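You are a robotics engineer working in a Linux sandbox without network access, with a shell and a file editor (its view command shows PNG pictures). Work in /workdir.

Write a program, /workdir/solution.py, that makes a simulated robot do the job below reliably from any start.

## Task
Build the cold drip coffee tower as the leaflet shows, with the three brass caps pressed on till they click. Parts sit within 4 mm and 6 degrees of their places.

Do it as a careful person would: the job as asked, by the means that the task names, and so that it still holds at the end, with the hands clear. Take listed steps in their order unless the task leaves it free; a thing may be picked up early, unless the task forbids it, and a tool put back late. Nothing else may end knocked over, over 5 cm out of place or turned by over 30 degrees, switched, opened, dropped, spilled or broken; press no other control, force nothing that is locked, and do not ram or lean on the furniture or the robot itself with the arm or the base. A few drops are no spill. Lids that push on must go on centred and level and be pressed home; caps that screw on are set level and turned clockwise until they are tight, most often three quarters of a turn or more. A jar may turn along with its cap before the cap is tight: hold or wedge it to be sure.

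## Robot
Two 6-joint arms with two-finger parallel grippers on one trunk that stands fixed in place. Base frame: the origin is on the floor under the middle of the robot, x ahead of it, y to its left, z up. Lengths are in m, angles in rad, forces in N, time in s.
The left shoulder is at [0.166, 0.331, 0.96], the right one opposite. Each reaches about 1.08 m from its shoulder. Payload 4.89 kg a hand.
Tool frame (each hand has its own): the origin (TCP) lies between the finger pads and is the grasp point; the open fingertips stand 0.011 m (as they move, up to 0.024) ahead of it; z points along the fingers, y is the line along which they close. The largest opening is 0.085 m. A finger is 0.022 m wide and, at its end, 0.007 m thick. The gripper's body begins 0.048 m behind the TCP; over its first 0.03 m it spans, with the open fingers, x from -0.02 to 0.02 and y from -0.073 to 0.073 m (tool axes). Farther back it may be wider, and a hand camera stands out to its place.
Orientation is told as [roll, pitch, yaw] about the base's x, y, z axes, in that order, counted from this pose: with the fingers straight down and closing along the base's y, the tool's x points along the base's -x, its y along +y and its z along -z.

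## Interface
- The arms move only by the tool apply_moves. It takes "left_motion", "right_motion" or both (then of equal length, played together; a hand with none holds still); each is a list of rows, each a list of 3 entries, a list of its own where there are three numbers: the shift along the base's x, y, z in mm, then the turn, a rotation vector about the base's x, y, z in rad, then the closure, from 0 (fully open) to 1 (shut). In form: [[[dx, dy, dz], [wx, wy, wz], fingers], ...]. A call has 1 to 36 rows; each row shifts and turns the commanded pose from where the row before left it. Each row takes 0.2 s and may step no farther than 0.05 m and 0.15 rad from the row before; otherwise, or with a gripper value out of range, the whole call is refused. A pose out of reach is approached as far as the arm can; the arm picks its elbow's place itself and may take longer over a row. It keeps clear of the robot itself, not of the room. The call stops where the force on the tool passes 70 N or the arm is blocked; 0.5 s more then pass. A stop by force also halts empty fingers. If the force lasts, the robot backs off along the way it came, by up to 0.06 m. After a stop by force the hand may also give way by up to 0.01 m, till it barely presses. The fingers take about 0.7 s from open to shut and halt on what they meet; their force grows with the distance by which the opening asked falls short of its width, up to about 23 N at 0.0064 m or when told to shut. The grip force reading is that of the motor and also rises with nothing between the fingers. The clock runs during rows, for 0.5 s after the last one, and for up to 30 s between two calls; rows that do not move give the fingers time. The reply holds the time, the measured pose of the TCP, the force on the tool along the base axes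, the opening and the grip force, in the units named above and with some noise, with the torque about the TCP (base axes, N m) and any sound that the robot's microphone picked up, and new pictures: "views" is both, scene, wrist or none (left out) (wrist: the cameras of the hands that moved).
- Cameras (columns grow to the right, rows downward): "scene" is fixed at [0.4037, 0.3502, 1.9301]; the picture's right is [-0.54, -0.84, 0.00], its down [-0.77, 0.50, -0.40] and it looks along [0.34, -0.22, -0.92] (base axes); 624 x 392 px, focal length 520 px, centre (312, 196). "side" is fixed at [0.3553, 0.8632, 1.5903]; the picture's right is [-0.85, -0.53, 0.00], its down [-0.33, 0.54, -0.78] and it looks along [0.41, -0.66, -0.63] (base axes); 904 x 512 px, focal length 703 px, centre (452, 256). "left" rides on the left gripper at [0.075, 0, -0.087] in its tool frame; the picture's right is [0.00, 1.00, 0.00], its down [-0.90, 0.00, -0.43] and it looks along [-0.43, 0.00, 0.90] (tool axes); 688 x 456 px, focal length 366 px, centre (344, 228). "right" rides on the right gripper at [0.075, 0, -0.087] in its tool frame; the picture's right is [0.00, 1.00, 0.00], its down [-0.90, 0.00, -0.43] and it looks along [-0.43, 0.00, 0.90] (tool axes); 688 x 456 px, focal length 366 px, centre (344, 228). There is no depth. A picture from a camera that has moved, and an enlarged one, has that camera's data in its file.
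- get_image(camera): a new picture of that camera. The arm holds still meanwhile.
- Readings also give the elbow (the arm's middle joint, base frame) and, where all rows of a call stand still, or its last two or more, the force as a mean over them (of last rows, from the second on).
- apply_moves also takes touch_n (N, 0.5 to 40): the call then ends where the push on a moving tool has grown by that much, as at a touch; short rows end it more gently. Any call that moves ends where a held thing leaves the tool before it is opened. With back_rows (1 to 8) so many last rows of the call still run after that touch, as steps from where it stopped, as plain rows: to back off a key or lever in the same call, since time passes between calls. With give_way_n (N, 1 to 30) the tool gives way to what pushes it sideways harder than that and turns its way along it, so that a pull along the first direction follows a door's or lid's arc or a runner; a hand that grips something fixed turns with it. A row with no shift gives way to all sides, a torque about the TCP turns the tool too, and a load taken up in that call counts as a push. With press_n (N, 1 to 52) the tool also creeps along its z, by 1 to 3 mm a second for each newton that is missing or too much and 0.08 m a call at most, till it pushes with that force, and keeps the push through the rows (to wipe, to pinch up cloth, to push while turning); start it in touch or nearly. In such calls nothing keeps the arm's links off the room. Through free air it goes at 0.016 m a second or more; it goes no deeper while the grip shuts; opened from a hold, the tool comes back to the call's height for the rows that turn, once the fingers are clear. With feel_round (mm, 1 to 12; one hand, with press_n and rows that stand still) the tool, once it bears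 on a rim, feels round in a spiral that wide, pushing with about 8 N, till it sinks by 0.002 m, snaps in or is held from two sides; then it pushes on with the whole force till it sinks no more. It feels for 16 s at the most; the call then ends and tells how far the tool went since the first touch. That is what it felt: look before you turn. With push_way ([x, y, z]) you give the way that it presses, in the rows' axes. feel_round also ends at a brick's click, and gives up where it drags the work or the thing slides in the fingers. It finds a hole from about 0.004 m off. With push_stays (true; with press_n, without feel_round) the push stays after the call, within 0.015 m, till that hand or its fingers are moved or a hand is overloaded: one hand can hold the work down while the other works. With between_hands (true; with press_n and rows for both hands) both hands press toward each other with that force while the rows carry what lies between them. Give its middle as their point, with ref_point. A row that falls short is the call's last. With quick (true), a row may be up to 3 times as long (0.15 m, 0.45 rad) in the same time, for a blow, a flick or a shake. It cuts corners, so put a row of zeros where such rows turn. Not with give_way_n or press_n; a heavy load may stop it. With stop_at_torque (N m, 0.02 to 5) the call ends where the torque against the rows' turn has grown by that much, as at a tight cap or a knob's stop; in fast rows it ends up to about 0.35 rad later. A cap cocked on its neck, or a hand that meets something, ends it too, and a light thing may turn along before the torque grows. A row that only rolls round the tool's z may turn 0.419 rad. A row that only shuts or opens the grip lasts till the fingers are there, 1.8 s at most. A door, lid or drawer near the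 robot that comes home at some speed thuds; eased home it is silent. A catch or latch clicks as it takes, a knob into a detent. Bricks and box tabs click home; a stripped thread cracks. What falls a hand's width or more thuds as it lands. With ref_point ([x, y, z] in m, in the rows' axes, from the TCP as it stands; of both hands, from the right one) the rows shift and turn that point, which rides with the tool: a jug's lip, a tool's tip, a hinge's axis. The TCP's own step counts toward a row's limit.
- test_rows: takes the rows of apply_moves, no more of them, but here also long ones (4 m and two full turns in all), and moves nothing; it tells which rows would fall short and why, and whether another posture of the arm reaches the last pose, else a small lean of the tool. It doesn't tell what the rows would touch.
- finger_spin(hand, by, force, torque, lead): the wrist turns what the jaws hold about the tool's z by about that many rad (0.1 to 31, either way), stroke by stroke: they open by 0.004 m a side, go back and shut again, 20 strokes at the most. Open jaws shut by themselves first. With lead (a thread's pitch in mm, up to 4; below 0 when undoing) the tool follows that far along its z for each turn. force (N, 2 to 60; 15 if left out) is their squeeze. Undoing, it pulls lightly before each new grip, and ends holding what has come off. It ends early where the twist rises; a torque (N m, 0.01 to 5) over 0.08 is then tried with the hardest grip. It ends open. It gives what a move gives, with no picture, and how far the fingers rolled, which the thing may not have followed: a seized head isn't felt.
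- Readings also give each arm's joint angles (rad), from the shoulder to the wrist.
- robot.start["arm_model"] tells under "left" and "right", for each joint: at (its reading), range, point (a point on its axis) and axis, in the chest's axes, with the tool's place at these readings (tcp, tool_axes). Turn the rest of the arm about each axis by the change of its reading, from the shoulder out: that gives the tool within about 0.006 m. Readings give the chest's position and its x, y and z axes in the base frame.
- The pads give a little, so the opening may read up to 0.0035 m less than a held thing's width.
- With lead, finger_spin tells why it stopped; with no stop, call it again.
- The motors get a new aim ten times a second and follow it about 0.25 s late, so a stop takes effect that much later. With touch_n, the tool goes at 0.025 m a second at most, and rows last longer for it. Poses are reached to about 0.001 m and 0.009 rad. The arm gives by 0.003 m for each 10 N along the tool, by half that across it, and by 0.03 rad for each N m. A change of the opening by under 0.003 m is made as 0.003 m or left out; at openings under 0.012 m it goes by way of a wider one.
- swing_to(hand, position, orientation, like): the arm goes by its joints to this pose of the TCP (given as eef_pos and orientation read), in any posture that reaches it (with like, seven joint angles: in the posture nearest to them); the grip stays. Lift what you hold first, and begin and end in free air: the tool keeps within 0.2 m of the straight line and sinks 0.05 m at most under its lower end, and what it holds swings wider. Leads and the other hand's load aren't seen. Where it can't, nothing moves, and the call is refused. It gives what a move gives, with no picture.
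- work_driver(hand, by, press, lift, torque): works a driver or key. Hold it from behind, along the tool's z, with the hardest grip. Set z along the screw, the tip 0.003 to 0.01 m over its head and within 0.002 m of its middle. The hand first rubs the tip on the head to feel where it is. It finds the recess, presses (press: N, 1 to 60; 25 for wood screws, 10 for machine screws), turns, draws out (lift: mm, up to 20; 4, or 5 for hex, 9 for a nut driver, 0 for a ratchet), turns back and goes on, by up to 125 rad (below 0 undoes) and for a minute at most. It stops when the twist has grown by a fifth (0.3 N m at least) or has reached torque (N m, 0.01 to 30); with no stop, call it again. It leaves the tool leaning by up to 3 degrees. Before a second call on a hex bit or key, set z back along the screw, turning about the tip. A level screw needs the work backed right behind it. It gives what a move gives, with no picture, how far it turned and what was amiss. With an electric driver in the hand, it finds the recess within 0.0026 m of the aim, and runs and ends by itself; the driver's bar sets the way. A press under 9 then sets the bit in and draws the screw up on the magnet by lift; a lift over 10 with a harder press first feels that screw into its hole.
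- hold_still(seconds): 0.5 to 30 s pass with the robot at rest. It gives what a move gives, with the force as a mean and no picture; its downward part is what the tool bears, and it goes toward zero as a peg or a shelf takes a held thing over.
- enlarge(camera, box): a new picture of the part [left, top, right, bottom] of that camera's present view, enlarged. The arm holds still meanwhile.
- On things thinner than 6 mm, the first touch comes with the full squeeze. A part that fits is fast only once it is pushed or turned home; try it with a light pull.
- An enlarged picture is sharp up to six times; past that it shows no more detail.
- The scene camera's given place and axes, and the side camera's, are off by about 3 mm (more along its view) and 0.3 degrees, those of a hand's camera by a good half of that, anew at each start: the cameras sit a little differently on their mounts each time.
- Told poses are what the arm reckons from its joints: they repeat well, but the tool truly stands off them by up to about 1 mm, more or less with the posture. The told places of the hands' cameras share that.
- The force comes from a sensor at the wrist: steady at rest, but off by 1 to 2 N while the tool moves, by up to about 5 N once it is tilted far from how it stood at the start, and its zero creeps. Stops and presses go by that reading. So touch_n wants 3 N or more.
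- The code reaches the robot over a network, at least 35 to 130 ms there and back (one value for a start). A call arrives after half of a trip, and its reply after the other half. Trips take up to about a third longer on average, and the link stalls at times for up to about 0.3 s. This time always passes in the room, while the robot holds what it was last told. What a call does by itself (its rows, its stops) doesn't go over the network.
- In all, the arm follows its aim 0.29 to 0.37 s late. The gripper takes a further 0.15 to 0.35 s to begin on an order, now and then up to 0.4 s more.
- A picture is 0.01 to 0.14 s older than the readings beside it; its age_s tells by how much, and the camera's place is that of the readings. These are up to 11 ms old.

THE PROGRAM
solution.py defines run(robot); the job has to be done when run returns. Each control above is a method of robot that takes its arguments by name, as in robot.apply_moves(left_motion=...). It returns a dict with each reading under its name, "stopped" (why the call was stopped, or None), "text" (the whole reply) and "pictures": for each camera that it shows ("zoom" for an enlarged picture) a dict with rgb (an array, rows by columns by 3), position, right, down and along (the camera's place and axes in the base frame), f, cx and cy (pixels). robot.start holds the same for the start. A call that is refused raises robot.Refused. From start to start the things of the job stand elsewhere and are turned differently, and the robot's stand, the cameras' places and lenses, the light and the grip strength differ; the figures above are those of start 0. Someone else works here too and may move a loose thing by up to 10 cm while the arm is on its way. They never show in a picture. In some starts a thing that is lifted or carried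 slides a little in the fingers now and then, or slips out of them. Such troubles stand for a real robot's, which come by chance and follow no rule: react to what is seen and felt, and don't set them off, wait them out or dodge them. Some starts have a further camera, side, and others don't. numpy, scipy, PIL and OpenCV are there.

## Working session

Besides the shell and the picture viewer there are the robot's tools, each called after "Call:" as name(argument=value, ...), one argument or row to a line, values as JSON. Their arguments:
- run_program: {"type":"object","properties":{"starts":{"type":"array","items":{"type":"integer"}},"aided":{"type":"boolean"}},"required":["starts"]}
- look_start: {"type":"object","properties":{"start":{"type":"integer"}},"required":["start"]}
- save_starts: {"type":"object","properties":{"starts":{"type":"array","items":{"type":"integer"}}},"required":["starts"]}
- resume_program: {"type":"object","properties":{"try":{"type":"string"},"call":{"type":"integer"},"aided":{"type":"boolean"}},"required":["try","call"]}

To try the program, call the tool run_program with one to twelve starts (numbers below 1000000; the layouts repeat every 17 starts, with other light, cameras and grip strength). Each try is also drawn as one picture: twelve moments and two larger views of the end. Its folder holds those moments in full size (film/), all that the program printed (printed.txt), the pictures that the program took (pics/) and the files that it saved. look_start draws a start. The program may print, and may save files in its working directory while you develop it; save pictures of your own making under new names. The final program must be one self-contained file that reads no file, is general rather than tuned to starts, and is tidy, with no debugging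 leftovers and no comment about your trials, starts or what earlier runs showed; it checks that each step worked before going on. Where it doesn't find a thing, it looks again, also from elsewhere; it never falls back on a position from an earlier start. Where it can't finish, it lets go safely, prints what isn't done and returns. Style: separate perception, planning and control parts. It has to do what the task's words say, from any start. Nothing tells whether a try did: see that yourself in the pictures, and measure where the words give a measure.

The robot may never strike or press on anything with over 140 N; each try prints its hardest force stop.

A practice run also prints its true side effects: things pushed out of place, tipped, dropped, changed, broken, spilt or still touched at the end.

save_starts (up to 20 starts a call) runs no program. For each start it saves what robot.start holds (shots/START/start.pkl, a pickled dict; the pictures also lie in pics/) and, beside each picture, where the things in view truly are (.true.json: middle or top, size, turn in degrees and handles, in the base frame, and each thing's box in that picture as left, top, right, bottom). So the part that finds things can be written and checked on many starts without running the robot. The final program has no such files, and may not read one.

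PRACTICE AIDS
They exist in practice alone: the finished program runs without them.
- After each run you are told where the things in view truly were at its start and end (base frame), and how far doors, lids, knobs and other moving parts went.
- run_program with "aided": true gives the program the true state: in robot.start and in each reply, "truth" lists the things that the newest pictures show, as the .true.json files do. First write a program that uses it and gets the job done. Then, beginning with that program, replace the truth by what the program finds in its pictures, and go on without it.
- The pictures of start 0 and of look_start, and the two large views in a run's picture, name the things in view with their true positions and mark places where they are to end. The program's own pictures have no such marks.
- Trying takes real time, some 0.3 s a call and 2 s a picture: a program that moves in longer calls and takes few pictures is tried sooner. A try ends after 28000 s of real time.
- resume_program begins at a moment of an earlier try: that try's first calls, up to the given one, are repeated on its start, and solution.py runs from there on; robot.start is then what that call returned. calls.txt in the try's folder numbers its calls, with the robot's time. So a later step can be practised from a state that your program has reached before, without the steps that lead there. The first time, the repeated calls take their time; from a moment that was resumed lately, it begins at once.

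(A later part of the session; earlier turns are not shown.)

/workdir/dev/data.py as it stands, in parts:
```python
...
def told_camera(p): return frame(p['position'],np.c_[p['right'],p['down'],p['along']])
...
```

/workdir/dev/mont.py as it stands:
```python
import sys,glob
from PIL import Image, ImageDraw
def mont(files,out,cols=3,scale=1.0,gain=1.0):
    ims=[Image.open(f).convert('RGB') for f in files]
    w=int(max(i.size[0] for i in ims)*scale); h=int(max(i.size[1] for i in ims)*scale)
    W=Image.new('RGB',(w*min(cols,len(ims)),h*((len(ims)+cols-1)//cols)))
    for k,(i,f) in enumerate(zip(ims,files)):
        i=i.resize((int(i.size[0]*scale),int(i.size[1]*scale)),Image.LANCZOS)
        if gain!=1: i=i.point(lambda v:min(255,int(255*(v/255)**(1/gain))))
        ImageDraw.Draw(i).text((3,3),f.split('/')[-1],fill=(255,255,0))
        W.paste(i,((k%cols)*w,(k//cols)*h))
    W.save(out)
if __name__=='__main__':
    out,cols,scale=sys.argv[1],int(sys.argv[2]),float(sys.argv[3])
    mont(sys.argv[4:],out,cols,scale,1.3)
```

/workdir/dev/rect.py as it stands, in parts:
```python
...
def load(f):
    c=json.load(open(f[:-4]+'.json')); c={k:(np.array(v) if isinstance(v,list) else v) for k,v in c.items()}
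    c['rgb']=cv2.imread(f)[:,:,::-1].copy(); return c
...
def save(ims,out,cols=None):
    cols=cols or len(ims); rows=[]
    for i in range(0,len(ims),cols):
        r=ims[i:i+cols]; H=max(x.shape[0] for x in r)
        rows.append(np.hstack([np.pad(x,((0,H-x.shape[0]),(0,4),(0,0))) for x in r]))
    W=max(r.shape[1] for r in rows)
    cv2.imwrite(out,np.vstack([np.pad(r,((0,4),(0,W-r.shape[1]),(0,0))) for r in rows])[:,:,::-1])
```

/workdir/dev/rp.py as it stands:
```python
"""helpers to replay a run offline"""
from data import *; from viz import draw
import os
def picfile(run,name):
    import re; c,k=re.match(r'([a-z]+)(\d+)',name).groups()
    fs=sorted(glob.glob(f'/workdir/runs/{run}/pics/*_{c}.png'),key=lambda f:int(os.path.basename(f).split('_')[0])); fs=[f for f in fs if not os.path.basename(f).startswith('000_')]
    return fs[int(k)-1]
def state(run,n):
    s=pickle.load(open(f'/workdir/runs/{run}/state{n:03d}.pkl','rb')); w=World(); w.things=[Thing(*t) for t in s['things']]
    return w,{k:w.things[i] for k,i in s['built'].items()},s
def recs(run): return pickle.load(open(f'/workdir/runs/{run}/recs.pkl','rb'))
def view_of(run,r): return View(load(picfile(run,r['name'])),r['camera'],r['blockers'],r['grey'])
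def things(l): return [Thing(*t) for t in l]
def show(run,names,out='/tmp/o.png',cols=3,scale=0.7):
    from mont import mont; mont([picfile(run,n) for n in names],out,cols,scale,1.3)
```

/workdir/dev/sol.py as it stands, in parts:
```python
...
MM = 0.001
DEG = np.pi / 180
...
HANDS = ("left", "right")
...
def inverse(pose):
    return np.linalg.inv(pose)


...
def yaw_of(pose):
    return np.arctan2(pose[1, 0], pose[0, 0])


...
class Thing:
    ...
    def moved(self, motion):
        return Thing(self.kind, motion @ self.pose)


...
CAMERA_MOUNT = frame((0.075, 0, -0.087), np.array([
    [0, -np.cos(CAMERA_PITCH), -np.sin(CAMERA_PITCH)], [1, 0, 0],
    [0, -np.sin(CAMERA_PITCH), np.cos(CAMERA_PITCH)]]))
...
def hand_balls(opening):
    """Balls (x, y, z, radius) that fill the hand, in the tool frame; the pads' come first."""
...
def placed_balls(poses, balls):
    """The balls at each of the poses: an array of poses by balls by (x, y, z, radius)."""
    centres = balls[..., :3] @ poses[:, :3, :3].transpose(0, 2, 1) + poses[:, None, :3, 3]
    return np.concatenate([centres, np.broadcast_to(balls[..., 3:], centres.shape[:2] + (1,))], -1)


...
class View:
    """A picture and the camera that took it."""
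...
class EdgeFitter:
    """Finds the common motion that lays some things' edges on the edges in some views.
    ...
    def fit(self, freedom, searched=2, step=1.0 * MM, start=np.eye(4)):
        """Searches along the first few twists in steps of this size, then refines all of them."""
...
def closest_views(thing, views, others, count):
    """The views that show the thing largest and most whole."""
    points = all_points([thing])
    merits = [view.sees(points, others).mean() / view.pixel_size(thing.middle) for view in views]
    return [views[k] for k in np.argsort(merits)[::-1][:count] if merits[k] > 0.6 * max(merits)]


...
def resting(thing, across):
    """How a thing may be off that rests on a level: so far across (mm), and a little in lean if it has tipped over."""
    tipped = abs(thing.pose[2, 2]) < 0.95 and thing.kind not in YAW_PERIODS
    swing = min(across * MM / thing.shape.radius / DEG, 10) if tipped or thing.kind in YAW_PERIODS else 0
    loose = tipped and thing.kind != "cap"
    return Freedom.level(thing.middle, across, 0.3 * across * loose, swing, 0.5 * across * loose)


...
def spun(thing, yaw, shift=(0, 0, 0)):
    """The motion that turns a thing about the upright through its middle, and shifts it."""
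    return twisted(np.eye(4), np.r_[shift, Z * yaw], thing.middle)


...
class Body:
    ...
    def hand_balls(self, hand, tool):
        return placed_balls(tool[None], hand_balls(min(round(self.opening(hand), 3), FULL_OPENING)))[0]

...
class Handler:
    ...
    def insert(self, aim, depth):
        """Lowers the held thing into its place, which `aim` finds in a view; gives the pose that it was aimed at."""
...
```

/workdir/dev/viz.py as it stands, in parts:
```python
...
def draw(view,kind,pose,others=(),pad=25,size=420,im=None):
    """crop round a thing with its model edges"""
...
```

View /workdir/runs/019_start7/film.png

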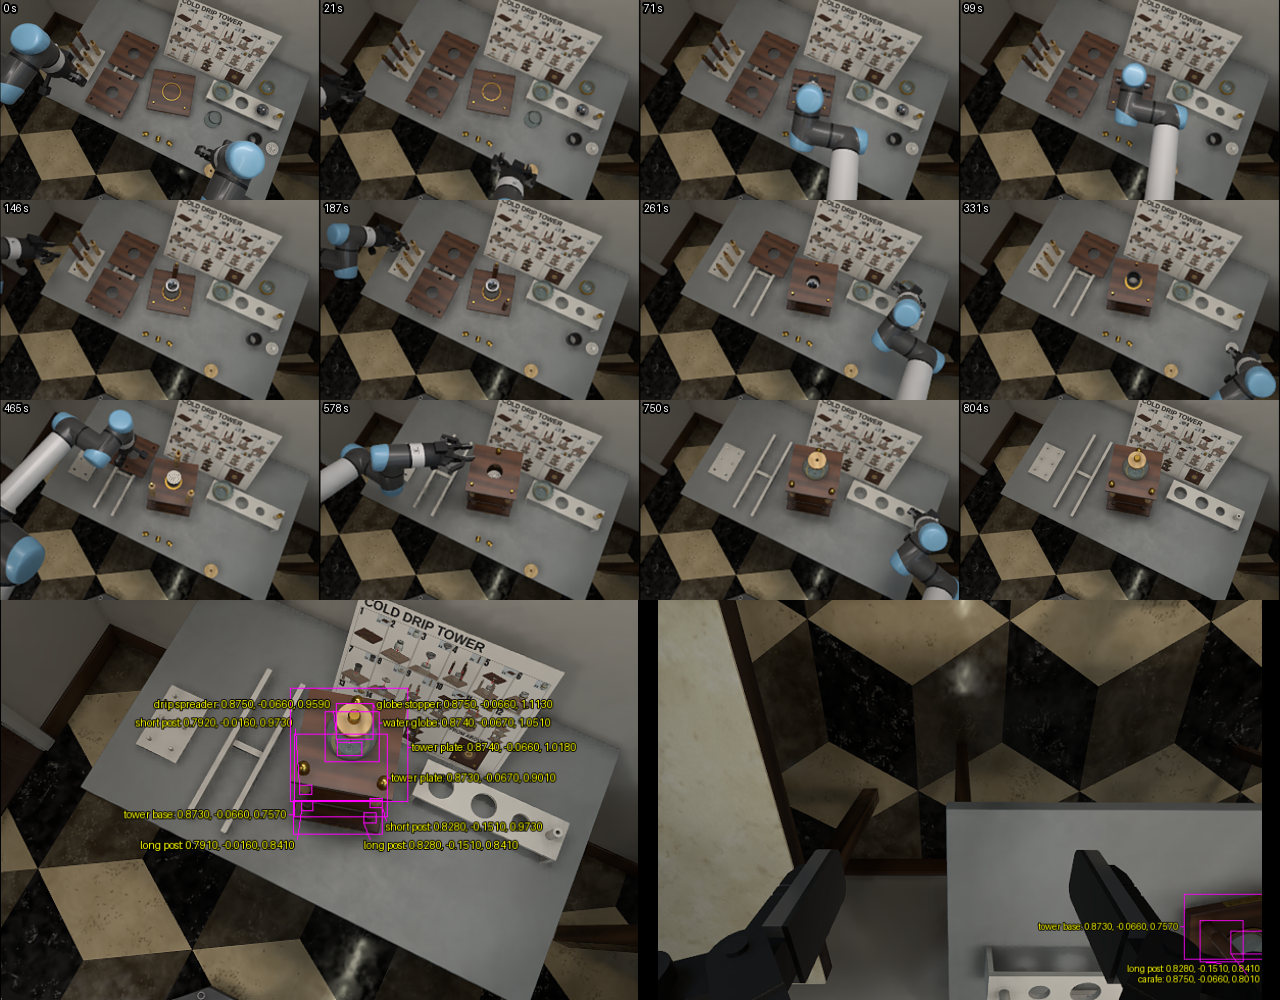

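```bash
cd /workdir && sed -n '/STEP cap/,$p' runs/019_start7/log.txt | cut -c1-150; sed -n '/STEP globe/,$p' runs/019_start2/log.txt | head -20| cut -c1-150
```

```text
STEP cap 2 #242 t=532 real=1241 cpu=29
  plan cap [651.9 -46.1 751. ] l68/h22/4.8
      pre c0.97 left47 cap 1 d [-0.1 -1.3  0. ] w1.3 sup 0.69 n 0 lean 90.0 
      grasp left48 cap 1 d [0.  0.2 0. ] w0.0 sup 0.69 n 91 lean 90.0 
    shut #249 22.0 38.7
      hand left49 cap 1 d [-0.   0.  -0.3] w0.1 sup 0.61 n 72 lean 90.0 
      hand left50 cap 1 d [ 0.  -0.1  0. ] w0.0 sup 0.66 n 72 lean 0.2 
      fit_bearers left50 plate 4 d [-0.6  1.6  0. ] w0.1 sup 0.31 n 109 lean 0.0 err [-0.8  2.4  0. ] tilt 0
      fit_bearers left50 short post 1 d [-0.  0.  0.] w0.0 sup 0.50 n 32 lean 0.0 err [-1.7  1.6  0. ] tilt 0
    #256 t=568 {'touch_n': 5} | stopped in row 18 (left hand): touch {} F [0.7, 0.9, 1.9] z 1046.4
    lowered to 1.1 lateral [-0.5 -0.4]
    #257 t=572 {'touch_n': 18} | stopped in row 19 (left hand): touch {'heard': 'snap'} F [1.8, 0.6, 3.9] z 1044.7
      verify left51 cap 1 d [-0.2 -0.5  0. ] w0.0 sup 0.64 n 70 lean 0.0 
STEP cap 1 #260 t=576 real=1386 cpu=30
  plan cap [ 653.5 -104.1  751. ] l76/h20/4.7
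      pre c0.94 left52 cap 1 d [-0.5 -0.9  0. ] w0.8 sup 0.70 n 0 lean 90.0 
      grasp left53 cap 1 d [ 0.2 -0.3  0. ] w0.5 sup 0.80 n 90 lean 90.0 
    shut #267 22.0 39.3
      hand left54 cap 1 d [-0.  -0.  -0.3] w0.1 sup 0.79 n 78 lean 90.0 
      hand left55 cap 1 d [0.2 0.  0. ] w0.0 sup 0.85 n 78 lean 0.6 
      fit_bearers left55 cap 5 d [ 0.2 -0.6  0. ] w0.0 sup 0.60 n 315 lean 0.0 
      fit_bearers left55 short post 1 d [-0. -0.  0.] w0.0 sup 0.54 n 60 lean 0.0 err [-0.1  0.5  0. ] tilt 0
    #274 t=613 {'touch_n': 5} | stopped in row 19 (left hand): touch {} F [-1.4, 0.6, 4.8] z 1046.0
    lowered to 0.8 lateral [0.4 0. ]
    #275 t=617 {'touch_n': 18} | stopped in row 19 (left hand): touch {'heard': 'snap'} F [-1.6, -0.2, 6.6] z 1044.2
      verify left56 cap 1 d [ 0.8 -0.2  0. ] w0.0 sup 0.69 n 54 lean 0.0 
STEP cap 0 #278 t=622 real=1515 cpu=31
  plan cap [ 660.2 -155.2  751. ] r90/h15/4.4
      pre c0.97 right37 cap 1 d [-0.5 -0.3  0. ] w0.3 sup 0.78 n 0 lean 90.0 
      grasp right38 cap 1 d [0.2 0.2 0. ] w0.4 sup 0.79 n 87 lean 90.0 
    shut #286 22.0 38.7
      hand right39 cap 1 d [-0.1  0.  -0.2] w0.1 sup 0.75 n 70 lean 90.2 
      hand right40 cap 1 d [ 0.1  0.1 -0. ] w0.2 sup 0.83 n 69 lean 0.3 
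      fit_bearers right40 cap 6 d [0.6 1.8 0. ] w0.0 sup 0.55 n 181 lean 0.0 
      fit_bearers right40 short post 1 d [0.1 0.2 0. ] w0.0 sup 0.72 n 54 lean 0.0 err [-0.2  2.5  0. ] tilt 0
    #293 t=660 {'touch_n': 5} | stopped in row 18 (right hand): touch {} F [-0.3, 2.8, 3.5] z 1039.7
    lowered to 1.0 lateral [ 0.1 -0.3]
    #294 t=664 {'touch_n': 18} | stopped in row 16 (right hand): touch {'heard': 'snap'} F [-0.3, 2.6, 3.5] z 1038.1
      verify right41 cap 1 d [ 1.5 -0.2  0. ] w0.0 sup 0.96 n 24 lean 0.0 
STEP globe #297 t=669 real=1654 cpu=33
  plan globe [ 948.5 -264.9  833. ] r22/h132/2.1
      pre c0.09 right42 globe 1 d [ 0.7  1.2 -0. ] w0.0 sup 0.67 n 0 lean 0.0 err [-0.8  1.2 -0. ] tilt 0
      grasp right43 globe 1 d [-0.   0.3  0. ] w0.0 sup 0.61 n 326 lean 0.0 err [-0.9  1.5  0. ] tilt 0
    shut #304 54.0 38.7
      hand right44 globe 1 d [ 0.  -0.6 -0.2] w0.2 sup 0.62 n 319 lean 0.3 err [-0.9  1.3 -0.4] tilt 0
      hand right45 globe 1 d [ 0.3 -0.5 -0.2] w0.2 sup 0.61 n 320 lean 0.2 err [-1.9  1.8 -0.3] tilt 1
      fit_bearers right45 cap 9 d [-0.5  0.9  0. ] w0.1 sup 0.59 n 294 lean 0.0 
      fit_bearers right45 plate 1 d [-0.  -0.1  0. ] w0.0 sup 0.84 n 102 lean 0.0 err [-1.7  1.5  0. ] tilt 0
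    #310 t=700 {'touch_n': 5} | stopped in row 22 (right hand): touch {} F [0.3, -0.1, 1.0] z 1122.0
    lowered to 0.1 lateral [-0.1 -0.1]
      verify right46 globe 1 d [ 0.2 -0.5  0. ] w0.0 sup 0.71 n 329 lean 0.0 err [-1.5  2.   0. ] tilt 0
STEP stopper #313 t=704 real=1738 cpu=34
  plan stopper [ 631.6 -364.5  749.5] r22/h29/3.1
      pre c0.98 right47 stopper 1 d [ 1.7 -0.2  0. ] w0.0 sup 0.87 n 0 lean 0.0 err [0.3 1.3 0.5] tilt 0
      grasp right48 stopper 1 d [-0.3  0.   0. ] w0.0 sup 0.85 n 156 lean 0.0 err [-0.   1.3  0.5] tilt 0
    shut #320 57.599999999999994 38.3
      hand right49 stopper 1 d [ 0.  -0.1 -0.3] w0.2 sup 0.87 n 144 lean 0.3 err [-0.7  1.2 -0.4] tilt 0
      hand right50 stopper 1 d [ 0.1  0.  -0.2] w0.1 sup 0.84 n 144 lean 0.2 err [-0.9  1.7  0.3] tilt 0
      fit_bearers right50 globe 1 d [ 0.1 -0.   0. ] w0.0 sup 0.65 n 319 lean 0.0 err [-1.3  1.9  0. ] tilt 0
      fit_bearers right50 globe 1 d [ 0. -0.  0.] w0.0 sup 0.65 n 319 lean 0.0 err [-1.3  1.9  0. ] tilt 0
    #326 t=734 {'touch_n': 5} | stopped in row 16 (right hand): touch {} F [0.1, -0.2, 1.4] z 1133.2
    lowered to -0.8 lateral [-0.4 -1. ]
      verify right51 stopper 1 d [-0.9 -1.2  0. ] w0.0 sup 0.81 n 143 lean 0.0 err [-2.2  0.7  1.5] tilt 0
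STEP needle #329 t=738 real=1817 cpu=34
  plan needle [ 947.5 -513.7  804. ] r30/h131/3.1
      pre c0.90 right52 needle 1 d [0.3 0.2 0. ] w0.0 sup 0.89 n 0 lean 0.0 
      grasp right53 needle 1 d [-0.9  0.6  0. ] w0.0 sup 0.85 n 55 lean 0.0 
    shut #336 19.599999999999998 39.0
      hand right54 needle 1 d [ 1.6  0.4 -0.2] w0.6 sup 0.93 n 92 lean 0.5 
      hand right55 needle 1 d [ 1.   1.1 -0.1] w0.6 sup 0.88 n 92 lean 0.9 
      fit_bearers right55 stopper 9 d [-0.1  0.7  0. ] w0.0 sup 0.78 n 207 lean 0.0 err [-2.3  1.4  1.5] tilt 0
      fit_bearers right55 stopper 1 d [0.1 0.  0. ] w0.0 sup 0.84 n 134 lean 0.0 err [-2.3  1.4  1.5] tilt 0
    #343 t=774 {'touch_n': 5} | stopped in row 19 (right hand): touch {} F [0.2, 0.7, 0.7] z 1156.1
    lowered to 0.8 lateral [0.  0.4]
      verify right56 needle 1 d [2. 1. 0.] w0.0 sup 0.93 n 97 lean 0.0 
  look [ 863.7  -67.7 1088.7] 24 ('right57', array([ 783.7,  -66.9, 1312.4])) {}
      verify right57 needle 1 d [0.4 0.  0. ] w0.0 sup 0.85 n 59 lean 0.0 
      verify right57 stopper 1 d [1.5 1.2 0. ] w0.0 sup 0.80 n 127 lean 0.0 err [-1.7  1.   1.5] tilt 0
      verify right57 globe 1 d [ 0.4 -0.1  0. ] w0.0 sup 0.81 n 181 lean 0.0 err [-1.1  1.8  0. ] tilt 0
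      verify right57 cap 1 d [-2.3 -0.5  0. ] w0.0 sup 1.00 n 60 lean 0.0 
      verify right57 cap 1 d [-2.   2.1  0. ] w0.0 sup 0.85 n 65 lean 0.0 
      verify right57 cap 1 d [-0.3 -0.3  0. ] w0.0 sup 0.73 n 11 lean 0.0 
  look [ 943.  -45. 1038.] 14 ('left57', array([ 943.1,   89. , 1212. ])) {}
      verify left57 cap 1 d [ 1.  -0.8  0. ] w0.0 sup 0.78 n 69 lean 0.0 
END #354 t=804 real=1943 cpu=35
STEP globe #318 t=762 real=1864 cpu=45
  plan globe [ 950.5 -216.8  833. ] r22/h132/2.1
      pre c0.09 right42 globe 1 d [ 0.3  0.9 -0. ] w0.0 sup 0.58 n 0 lean 0.0 err [ 0.8 -0.9 -0. ] tilt 0
  !! #321 the globe isn't where it was
  look [ 960. -260.  752.] 37 ('right43', array([ 721.1, -259.4,  840.4])) {'globe': 1}
      sight globe [ 952.2 -215.7  833. ] lean 0 yaw 0 sup 0.39 col 0.41 err [ 2.2 -0.7  0. ] tilt 0
      sight globe [ 952.3 -215.7  833. ] lean 0 yaw 0 sup 0.39 col 0.41 err [ 2.3 -0.7  0. ] tilt 0
STEP globe #325 t=776 real=1894 cpu=54
  plan globe [ 952.2 -215.7  833. ] r22/h132/2.1
      pre c0.09 right44 globe 1 d [-1.3 -0.4 -0. ] w0.0 sup 0.61 n 0 lean 0.0 err [ 0.9 -1.1 -0. ] tilt 0
  !! #328 the globe isn't where it was
  look [ 960. -260.  752.] 37 ('right45', array([ 720.4, -259.3,  840.3])) {'globe': 1}
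      sight globe [ 953.7 -215.2  833. ] lean 0 yaw 0 sup 0.44 col 0.37 err [ 3.7 -0.2  0. ] tilt 0
STEP globe #332 t=796 real=1933 cpu=63
  plan globe [ 953.7 -215.2  833. ] r22/h132/2.1
      pre c0.09 right46 globe 1 d [-2.7 -0.9 -0. ] w0.0 sup 0.59 n 0 lean 0.0 err [ 1.  -1.1 -0. ] tilt 0
  !! #335 the globe isn't where it was
  look [ 960. -260.  752.] 37 ('right47', array([ 721.5, -259.3,  840.6])) {'globe': 1}
      sight globe [ 954.1 -215.3  833. ] lean 0 yaw 0 sup 0.51 col 0.35 err [ 4.1 -0.3  0. ] tilt 0
      sight globe [ 951.7 -215.8  833. ] lean 0 yaw 0 sup 0.41 col 0.39 err [ 1.7 -0.8  0. ] tilt 0
```

```bash
cd /workdir && python - <<'E'
import sys; sys.path.insert(0,'/workdir/dev')
from rp import *
from mont import mont
fs=[picfile('019_start7',n) for n in ('right56','right57','left57')]+sorted(glob.glob('runs/019_start8/film/*'))[-1:]+[picfile('019_start8','right4'),picfile('019_start8','left4')]
print(fs); mont(fs,'/tmp/o.png',3,0.75,1.3)
E
grep -n -B3 -A12 '!!' runs/019_start6/log.txt | head -90 | cut -c1-150; grep -E "SLID|!!|thud|lowered to [2-9]|lowered to 1[0-9]" runs/019_start{2,7,8}/log.txt | grep -v globe | cut -c1-150
```

```text
['/workdir/runs/019_start7/pics/394_right.png', '/workdir/runs/019_start7/pics/397_right.png', '/workdir/runs/019_start7/pics/402_left.png', 'runs/019_start8/film/11_817s.png', '/workdir/runs/019_start8/pics/015_right.png', '/workdir/runs/019_start8/pics/014_left.png']
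3-  plan carafe [ 855.8 -516.6  781. ] r22/h86/1.7
4-      pre c0.74 right7 carafe 1 d [ 1.3 -0.8  0. ] w0.0 sup 0.69 n 0 lean 0.0 err [-0.9  0.6  0. ] tilt 0
5-      grasp right8 carafe 1 d [-0.2  0.   0. ] w0.0 sup 0.10 n 286 lean 0.0 err [ 63.8 -14.4   0. ] tilt 0
6:  !! #25 the carafe isn't between the fingers
7-  look [ 840. -540.  752.] 37 ('right9', array([ 793.3, -462.7,  996. ])) {'carafe': 1}
8-      sight carafe [ 792.3 -503.   781. ] lean 0 yaw 0 sup 0.63 col 0.63 err [-0.7 -0.   0. ] tilt 0
9-STEP carafe #30 t=69 real=161 cpu=21
10-  plan carafe [ 792.3 -503.   781. ] r22/h86/1.7
11-      pre c0.75 right10 carafe 1 d [-0.2  0.3  0. ] w0.0 sup 0.68 n 0 lean 0.0 err [-0.9  0.3  0. ] tilt 0
12-      grasp right11 carafe 1 d [0.  0.2 0. ] w0.0 sup 0.50 n 287 lean 0.0 err [-0.8  0.5  0. ] tilt 0
13-    shut #37 54.1 30.8
14-      hand right12 carafe 1 d [-0.   0.1 -0.4] w0.1 sup 0.50 n 271 lean 0.3 err [-0.7 -0.2  0.2] tilt 0
15-      hand right13 carafe 1 d [-0.2  0.1 -0.3] w0.2 sup 0.43 n 275 lean 0.7 err [-1.4  0.1  0. ] tilt 1
16-      fit_bearers right13 base 1 d [ 0.7 -0.2  0. ] w0.0 sup 0.61 n 239 lean 0.0 err [-0.2 -0.2  0.5] tilt 0
17-      fit_bearers right13 base 1 d [ 0. -0.  0.] w0.0 sup 0.62 n 239 lean 0.0 err [-0.1 -0.2  0.5] tilt 0
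18-    #43 t=101 {'touch_n': 5} | stopped in row 13 (right hand): touch {} F [1.0, 0.0, -0.8] z 846.4
--
240-      grasp right51 cap 1 d [-0.1  0.3  0. ] w0.8 sup 0.73 n 90 lean 90.0 
241-    shut #331 22.1 30.4
242-      SLID right52 cap 1 d [-0.8  0.8 -2.8] w1.0 sup 0.70 n 68 lean 90.7 
243:  !! #333 the cap can't be put there as it is held
244-      hand right53 cap 1 d [-0.  0. -0.] w0.1 sup 0.71 n 68 lean 89.8 
245-    #338 t=769 {'touch_n': 5} | stopped in row 11 (right hand): touch {} F [0.3, 0.2, 1.0] z 769.4
246-    lowered to -2.7 lateral [ 0.5 -0.1]
247-      verify right54 cap 1 d [ 0.8 -0.4  0. ] w0.0 sup 0.58 n 89 lean 90.0 
248-STEP cap 0 #341 t=774 real=1844 cpu=45
249-  plan cap [660.8  -0.4 751. ] l76/h20/4.9
250-      pre c0.90 left58 cap 1 d [-0.4 -0.2 -0. ] w0.2 sup 0.65 n 0 lean 90.0 
251-      grasp left59 cap 1 d [ 0.4 -0.3  0. ] w0.4 sup 0.78 n 90 lean 90.0 
252-    shut #348 22.1 31.1
253-      hand left60 cap 1 d [-0.5 -0.  -0.2] w0.1 sup 0.72 n 74 lean 90.1 
254-      hand left61 cap 1 d [0.1 0.  0.5] w0.2 sup 0.66 n 75 lean 0.3 
255-      fit_bearers left61 cap 6 d [ 0.8 -0.4  0. ] w0.0 sup 0.62 n 426 lean 0.0 
--
261-STEP globe #360 t=825 real=1968 cpu=46
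262-  plan globe [ 947.6 -215.7  833. ] r22/h132/2.1
263-      pre c0.09 right55 globe 1 d [1.6 0.4 0. ] w0.0 sup 0.58 n 0 lean 0.0 err [-0.8 -0.3  0. ] tilt 0
264:  !! #364 the globe isn't where it was
265-  look [ 940. -260.  752.] 37 ('right56', array([ 694.6, -259.9,  840. ])) {'globe': 1}
266-      sight globe [ 947.7 -216.2  833. ] lean 0 yaw 0 sup 0.42 col 0.41 err [-2.3 -1.2  0. ] tilt 0
267-      sight globe [ 947.9 -216.   833. ] lean 0 yaw 0 sup 0.42 col 0.41 err [-2.1 -1.   0. ] tilt 0
268-STEP globe #368 t=842 real=2004 cpu=56
269-  plan globe [ 947.7 -216.2  833. ] r22/h132/2.1
270-      pre c0.09 right57 globe 1 d [1.5 0.9 0. ] w0.0 sup 0.57 n 0 lean 0.0 err [-0.9 -0.4  0. ] tilt 0
271:  !! #371 the globe isn't where it was
272-  look [ 940. -260.  752.] 37 ('right58', array([ 695. , -259.5,  840. ])) {'globe': 1}
273-      sight globe [ 947.8 -216.3  833. ] lean 0 yaw 0 sup 0.44 col 0.45 err [-2.2 -1.3  0. ] tilt 0
274-      sight globe [ 948.  -215.9  833. ] lean 0 yaw 0 sup 0.45 col 0.45 err [-2.  -0.9  0. ] tilt 0
275-STEP globe #375 t=861 real=2044 cpu=65
276-  plan globe [ 948.  -215.9  833. ] r22/h132/2.1
277-      pre c0.09 right59 globe 1 d [1.2 0.6 0. ] w0.0 sup 0.59 n 0 lean 0.0 err [-0.8 -0.3  0. ] tilt 0
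278:  !! #378 the globe isn't where it was
279-  look [ 940. -260.  752.] 37 ('right60', array([ 694.9, -260. ,  840.2])) {'globe': 1}
280-      sight globe [ 948.2 -216.4  833. ] lean 0 yaw 0 sup 0.44 col 0.43 err [-1.8 -1.4  0. ] tilt 0
281-      sight globe [ 948.2 -216.1  833. ] lean 0 yaw 0 sup 0.45 col 0.43 err [-1.8 -1.1  0. ] tilt 0
282-STEP globe #382 t=880 real=2080 cpu=74
283-  plan globe [ 948.2 -216.4  833. ] r22/h132/2.1
284-      pre c0.09 right61 globe 1 d [0.8 1.  0. ] w0.0 sup 0.58 n 0 lean 0.0 err [-1.  -0.4  0. ] tilt 0
285:  !! #385 the globe isn't where it was
286-  look [ 940. -260.  752.] 37 ('right62', array([ 694.9, -260.6,  839.5])) {'globe': 1}
287-      sight globe [ 947.4 -216.4  833. ] lean 0 yaw 0 sup 0.42 col 0.42 err [-2.6 -1.4  0. ] tilt 0
288-      sight globe [ 947.4 -216.   833. ] lean 0 yaw 0 sup 0.41 col 0.41 err [-2.6 -1.   0. ] tilt 0
289-STEP globe #389 t=898 real=2116 cpu=82
290-  plan globe [ 947.4 -216.4  833. ] r22/h132/2.1
291-      pre c0.09 right63 globe 1 d [1.7 1.3 0. ] w0.0 sup 0.58 n 0 lean 0.0 err [-0.9 -0.1  0. ] tilt 0
292:  !! #392 the globe isn't where it was
293-  look [ 940. -260.  752.] 37 ('right64', array([ 694.9, -260.6,  839.8])) {'globe': 1}
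294-      sight globe [ 947.2 -216.1  833. ] lean 0 yaw 0 sup 0.44 col 0.41 err [-2.8 -1.1  0. ] tilt 0
295-      sight globe [ 947.6 -215.7  833. ] lean 0 yaw 0 sup 0.42 col 0.41 err [-2.4 -0.7  0. ] tilt 0
296-STEP globe #396 t=916 real=2146 cpu=91
297-  plan globe [ 947.2 -216.1  833. ] r22/h132/2.1
298-      pre c0.09 right65 globe 1 d [1.7 1.  0. ] w0.0 sup 0.57 n 0 lean 0.0 err [-1.1 -0.2  0. ] tilt 0
299:  !! #399 the globe isn't where it was
300-  look [ 940. -260.  752.] 37 ('right66', array([ 694.1, -259.7,  840. ])) {'globe': 1}
301-      sight globe [ 947.3 -216.4  833. ] lean 0 yaw 0 sup 0.43 col 0.42 err [-2.7 -1.4  0. ] tilt 0
302-      sight globe [ 947.9 -216.   833. ] lean 0 yaw 0 sup 0.44 col 0.42 err [-2.1 -1.   0. ] tilt 0
303-STEP globe #403 t=934 real=2174 cpu=99
304-  plan globe [ 947.3 -216.4  833. ] r22/h132/2.1
305-      pre c0.09 right67 globe 1 d [1.7 1.1 0. ] w0.0 sup 0.58 n 0 lean 0.0 err [-1.  -0.3  0. ] tilt 0
306:  !! #406 the globe isn't where it was
307-  look [ 940. -260.  752.] 37 ('right68', array([ 694.7, -260.1,  840.3])) {'globe': 1}
308-      sight globe [ 946.6 -216.6  833. ] lean 0 yaw 0 sup 0.43 col 0.44 err [-3.4 -1.6  0. ] tilt 0
309-      sight globe [ 947.3 -216.   833. ] lean 0 yaw 0 sup 0.40 col 0.42 err [-2.7 -1.   0. ] tilt 0
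310-STEP globe #410 t=952 real=2200 cpu=107
311-  plan globe [ 946.6 -216.6  833. ] r22/h132/2.1
312-      pre c0.09 right69 globe 1 d [2.5 1.4 0. ] w0.0 sup 0.58 n 0 lean 0.0 err [-0.9 -0.2  0. ] tilt 0
313:  !! #413 the globe isn't where it was
314:  !! #413 the globe couldn't be built in
315-END #414 t=968 real=2216 cpu=108
runs/019_start2/log.txt:    lowered to 12.2 lateral [-0.4  0.7]
runs/019_start2/log.txt:      SLID left51 cap 1 d [-0.1  0.6 -3.4] w0.1 sup 0.66 n 70 lean 90.0 
runs/019_start2/log.txt:    lowered to 16.5 lateral [-0.2 -0.4]
runs/019_start2/log.txt:    lowered to 16.5 lateral [0.2 0.6]
runs/019_start2/log.txt:    lowered to 3.2 lateral [-0.2  0.3]
runs/019_start2/log.txt:    lowered to 3.1 lateral [ 0.2 -0.4]
runs/019_start2/log.txt:    lowered to 2.8 lateral [-0.5  0.5]
runs/019_start2/log.txt:    lowered to 2.6 lateral [-0.4 -0. ]
runs/019_start2/log.txt:    lowered to 3.3 lateral [ 0.1 -0.5]
runs/019_start2/log.txt:    lowered to 3.4 lateral [-0.2 -0.1]
runs/019_start8/log.txt:    lowered to 3.7 lateral [ 0.1 -0.2]
runs/019_start8/log.txt:    lowered to 3.8 lateral [-0.  -0.2]
runs/019_start8/log.txt:    lowered to 17.1 lateral [-0.6 -0.3]
runs/019_start8/log.txt:    lowered to 3.9 lateral [0.1 0.5]
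runs/019_start8/log.txt:    lowered to 3.9 lateral [ 0.4 -0. ]
```

View /tmp/o.png

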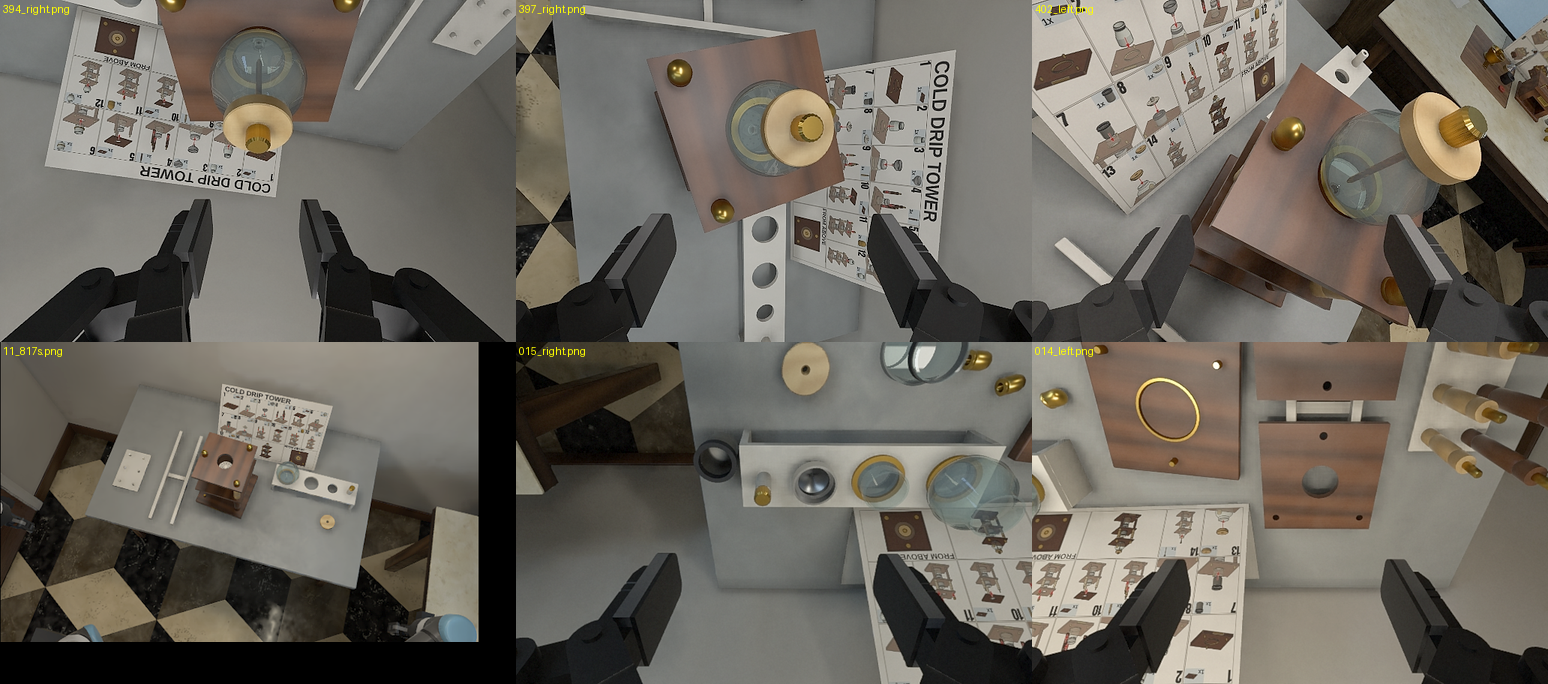

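```bash
cd /workdir && cat >> dev/rp.py <<'E'
def run_survey(run):
    f=sorted(glob.glob(f'/workdir/runs/{run}/state*.pkl'))[0]; s=pickle.load(open(f,'rb')); V=[]
    for h in HANDS:
        for k in range(2,6):
            p=load(picfile(run,f'{h}{k}')); cam=told_camera(p); T=cam@inverse(CAMERA_MOUNT)
            V.append(View(p,T@s['mounts'][h],placed_balls(T[None],hand_balls(0.0852))[0][:-3],s['greys'][h]))
    return V,things(s['things'])
E
cat > /tmp/t36.py <<'E'
import sys; sys.path.insert(0,'/workdir/dev')
from rp import *
np.set_printoptions(precision=2,suppress=True,linewidth=170)
V,W=run_survey('019_start8'); b=[t for t in W if t.kind=='base'][0]; print(yaw_of(b.pose)/DEG,b.position)
cl=closest_views(b,V,[],3); print([V.index(v) for v in cl]); ims=[]
for yaw in range(4):
    f=EdgeFitter([b],cl,[]).fit(resting(b,3.5),3,1.5*MM,spun(b,yaw*np.pi/2)); t=b.moved(f.motion); print(yaw_of(t.pose)/DEG,f.support,f.seen)
    ims.append(draw(cl[0],'base',t.pose,size=380))
from PIL import Image
Image.fromarray(np.hstack(ims)).save('/tmp/o.png')
E
python /tmp/t36.py; grep -A12 "STEP long" runs/019_start8/log.txt | grep -E "STEP|base|lowered"; head -12 runs/019_start8/log.txt
```

```text
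-2.716385417957939 [0.86 0.06 0.74]
[2, 7, 5]
-2.8338267985838397 0.45236127770572254 885.5
86.32311399443316 0.4306895994740726 886.0
176.46377724146782 0.4318508762785737 846.0
-95.79637484327404 0.5561883730000623 809.5
STEP long post 1 #52 t=119 real=273 cpu=20
      fit_bearers left10 base 1 d [ 0. -0.  0.] w0.0 sup 0.07 n 44 lean 0.0 err [-1.  -0.8  0.5] tilt 0
    lowered to -0.0 lateral [0.3 0.5]
STEP long post 2 #69 t=160 real=358 cpu=21
      fit_bearers left15 base 1 d [0.7 0.3 0. ] w0.0 sup 0.41 n 173 lean 0.0 err [-0.4  0.4  0.5] tilt 0
    lowered to 0.3 lateral [ 0.5 -0.2]
STEP long post 0 #84 t=194 real=437 cpu=22
      fit_bearers left20 base 1 d [0.1 0.2 0. ] w0.0 sup 0.71 n 198 lean 0.0 err [-0.2  0.   0.5] tilt 0
    lowered to -0.0 lateral [-0.1  0.3]
STEP lower plate #99 t=228 real=524 cpu=23
  look [864.4  54.1 762.3] 104 ('left6', array([ 776.3,  104.8, 1032.4])) {'base': 1}
STEP carafe #19 t=46 real=116 cpu=18
  plan carafe [ 808.1 -236.9  781. ] r22/h86/1.8
      pre c0.72 right6 carafe 1 d [-0.2  0.1  0. ] w0.0 sup 0.74 n 0 lean 0.0 err [1.9 0.2 0. ] tilt 0
      grasp right7 carafe 1 d [-0.5 -0.   0. ] w0.0 sup 0.58 n 286 lean 0.0 err [1.4 0.2 0. ] tilt 0
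    shut #27 54.0 37.4
      hand right8 carafe 1 d [-0.2  0.   0. ] w0.1 sup 0.56 n 277 lean 0.1 err [1.3 0.5 0.5] tilt 0
      hand right9 carafe 1 d [-0.1  0.   0.1] w0.0 sup 0.57 n 277 lean 0.2 err [1.3 0.8 0.6] tilt 0
      fit_bearers right9 base 1 d [1.9 0.6 0. ] w0.0 sup 0.36 n 247 lean 0.0 err [1.7 0.8 0.5] tilt 0
      fit_bearers right9 base 1 d [0.3 0.1 0. ] w0.0 sup 0.42 n 247 lean 0.0 err [2.  1.  0.5] tilt 0
    #33 t=79 {'touch_n': 5} | stopped in row 12 (right hand): touch {} F [0.7, -1.1, -0.2] z 846.9
    lowered to 0.7 lateral [-0.3  0.4]
```

View /tmp/o.png

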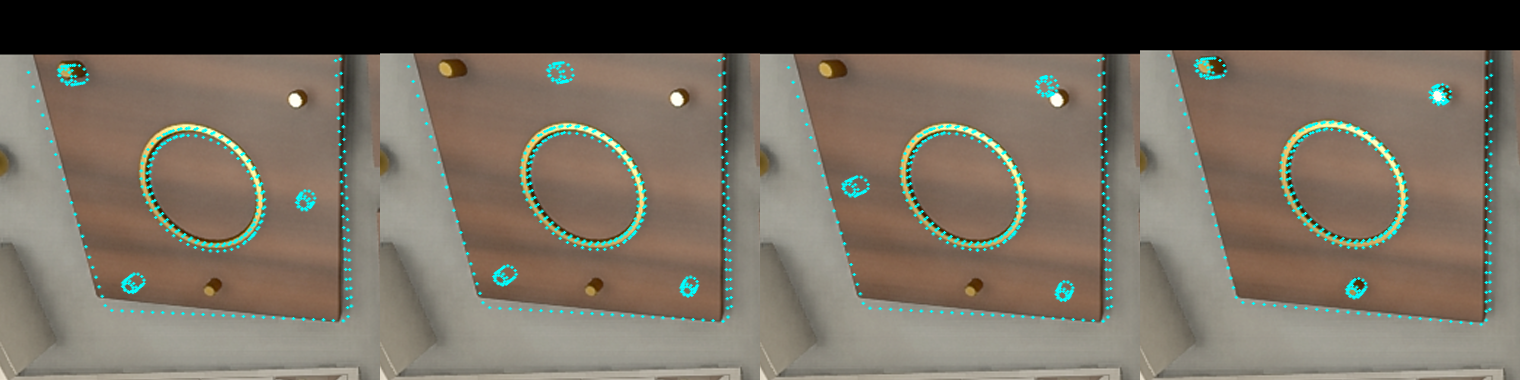

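```bash
cd /workdir && grep -B9 -A7 -E "lowered to 12.2" runs/019_start2/log.txt | cut -c1-150; echo; grep -B9 -A12 -E "lowered to 17.1" runs/019_start8/log.txt | cut -c1-150; grep -h "plan" runs/019_start{6,7}/log.txt | grep -v globe | awk '{printf "%s:%s ", $2, $NF}'
```

```text
  plan long post [775.1 440.9 831. ] l38/h101/1.8
      pre c0.84 left6 long post 1 d [ 0.8 -0.4  0. ] w0.0 sup 0.82 n 0 lean 0.0 err [0.9 0.5 0. ] tilt 0
      grasp left7 long post 1 d [ 0.1 -0.4  0. ] w0.0 sup 0.81 n 133 lean 0.0 err [1.  0.1 0. ] tilt 0
    shut #59 22.8 35.5
      hand left8 long post 1 d [ 0.3 -0.4 -0.3] w0.3 sup 0.78 n 106 lean 0.2 err [ 1.1  0.9 -0.1] tilt 0
      hand left9 long post 1 d [-0.1 -0.3 -0.1] w0.2 sup 0.77 n 105 lean 0.6 err [1.7 0.7 0.7] tilt 1
      fit_bearers left9 funnel 3 d [0.9 0.1 0. ] w0.0 sup 0.41 n 312 lean 0.0 err [ 1.6 -0.5  0. ] tilt 0
      fit_bearers left9 base 1 d [0.1 0.3 0. ] w0.0 sup 0.26 n 99 lean 0.0 err [ 1.3 -1.   0.5] tilt 0
    #65 t=151 {'touch_n': 5} | stopped in row 12 (left hand): touch {} F [0.9, 0.2, -0.2] z 873.8
    lowered to 12.2 lateral [-0.4  0.7]
      hand left10 long post 1 d [-0.5  0.  -0. ] w0.3 sup 0.73 n 106 lean 0.2 err [1.2 0.3 0.3] tilt 0
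      fit_bearers left10 funnel 3 d [0.8 0.3 0. ] w0.0 sup 0.41 n 307 lean 0.0 err [ 1.5 -0.2  0. ] tilt 0
      fit_bearers left10 base 1 d [0.2 0.5 0. ] w0.0 sup 0.36 n 97 lean 0.0 err [ 1.3 -0.5  0.5] tilt 0
    #69 t=160 {'touch_n': 5} | stopped in row 19 (left hand): touch {} F [0.7, 0.2, 1.6] z 862.1
    lowered to 0.6 lateral [-0.8  1. ]
      verify left11 long post 1 d [-0.1  1.   0. ] w0.0 sup 0.84 n 201 lean 0.0 err [1.8 0.8 0. ] tilt 0
STEP long post 2 #72 t=165 real=369 cpu=21

  plan cap [843.5 -98.6 751. ] r90/h15/4.5
      pre c0.95 right37 cap 1 d [ 0.3 -0.2  0. ] w3.0 sup 0.70 n 0 lean 90.0 
      grasp right38 cap 1 d [-0.7  0.3  0. ] w0.3 sup 0.81 n 87 lean 90.0 
    shut #276 22.0 37.0
      hand right39 cap 1 d [-0.2  0.   0. ] w0.1 sup 0.83 n 73 lean 90.0 
      hand right40 cap 1 d [-0.3  0.   0.1] w0.2 sup 0.85 n 72 lean 0.6 
      fit_bearers right40 cap 6 d [-0.3  0.1  0. ] w0.0 sup 0.34 n 294 lean 0.0 
      fit_bearers right40 short post 1 d [ 0. -0.  0.] w0.0 sup 0.43 n 51 lean 0.0 err [-0.8 -0.3 -0. ] tilt 0
    #283 t=666 {'touch_n': 5} | stopped in row 8 (right hand): touch {} F [0.6, -5.3, -2.4] z 1056.2
    lowered to 17.1 lateral [-0.6 -0.3]
      hand right41 cap 1 d [-0.4  0.   0.1] w0.2 sup 0.84 n 72 lean 0.2 
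      fit_bearers right41 cap 6 d [-0.3 -0.1  0. ] w0.0 sup 0.41 n 310 lean 0.0 
      fit_bearers right41 short post 1 d [ 0.  -0.1  0. ] w0.0 sup 0.48 n 67 lean 0.0 err [-0.8 -0.5 -0. ] tilt 0
    #287 t=673 {'touch_n': 5} | stopped in row 16 (right hand): touch {} F [1.1, -5.5, -2.5] z 1043.0
    lowered to 3.9 lateral [0.1 0.5]
    #288 t=675 {'touch_n': 10} | stopped in row 7 (right hand): touch {} F [0.2, -5.3, -1.9] z 1043.0
    lowered to 3.9 lateral [ 0.4 -0. ]
    #289 t=679 {'touch_n': 18} | stopped in row 15 (right hand): touch {'heard': 'snap'} F [1.3, -4.9, -2.3] z 1041.6
      verify right42 cap 1 d [-0.7 -1.1  0. ] w0.0 sup 0.70 n 33 lean 0.0 
STEP globe #292 t=684 real=1714 cpu=36
  plan globe [ 952.9 -165.3  833. ] r30/h131/2.1
      pre c0.10 right43 globe 1 d [-0.3  0.3  0. ] w0.0 sup 0.61 n 0 lean 0.0 err [ 2.6 -0.1  0. ] tilt 0
carafe:r22/h86/1.7 carafe:r22/h86/1.7 funnel:r12/h50/2.9 cap:r64/h21/5.7+l76/h20/4.9 long:l30/h132/1.9 long:l38/h101/1.8 long:l38/h101/1.8 plate:l0/h12/2.0 chamber:r22/h81/1.8 sieve:r12/h73/3.2 spreader:r22/h39/2.5 short:l45/h76/1.7 short:l45/h76/1.7 short:l45/h76/1.7 plate:l4/h12/2.3+l28/h11/4.6 plate:l28/h11/4.6 cap:l68/h22/5.3 cap:r90/h15/5.4 cap:r100/h8/4.3+r76/h20/4.7 cap:r76/h20/4.8 cap:l76/h20/4.9 carafe:r22/h86/1.7 funnel:r12/h50/2.9 long:l30/h122/2.0 long:l38/h101/1.8 long:l38/h101/1.8 plate:r0/h12/1.8 chamber:r38/h80/2.0 sieve:r12/h73/3.2 spreader:r22/h39/2.5 short:l45/h76/1.7 short:l45/h76/1.7 short:l45/h76/1.7 plate:l4/h12/2.5+l-20/h12/4.4 plate:l-20/h12/4.3 cap:l68/h22/4.8 cap:l76/h20/4.7 cap:r90/h15/4.4 stopper:r22/h29/3.1 needle:r30/h131/3.1 
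```

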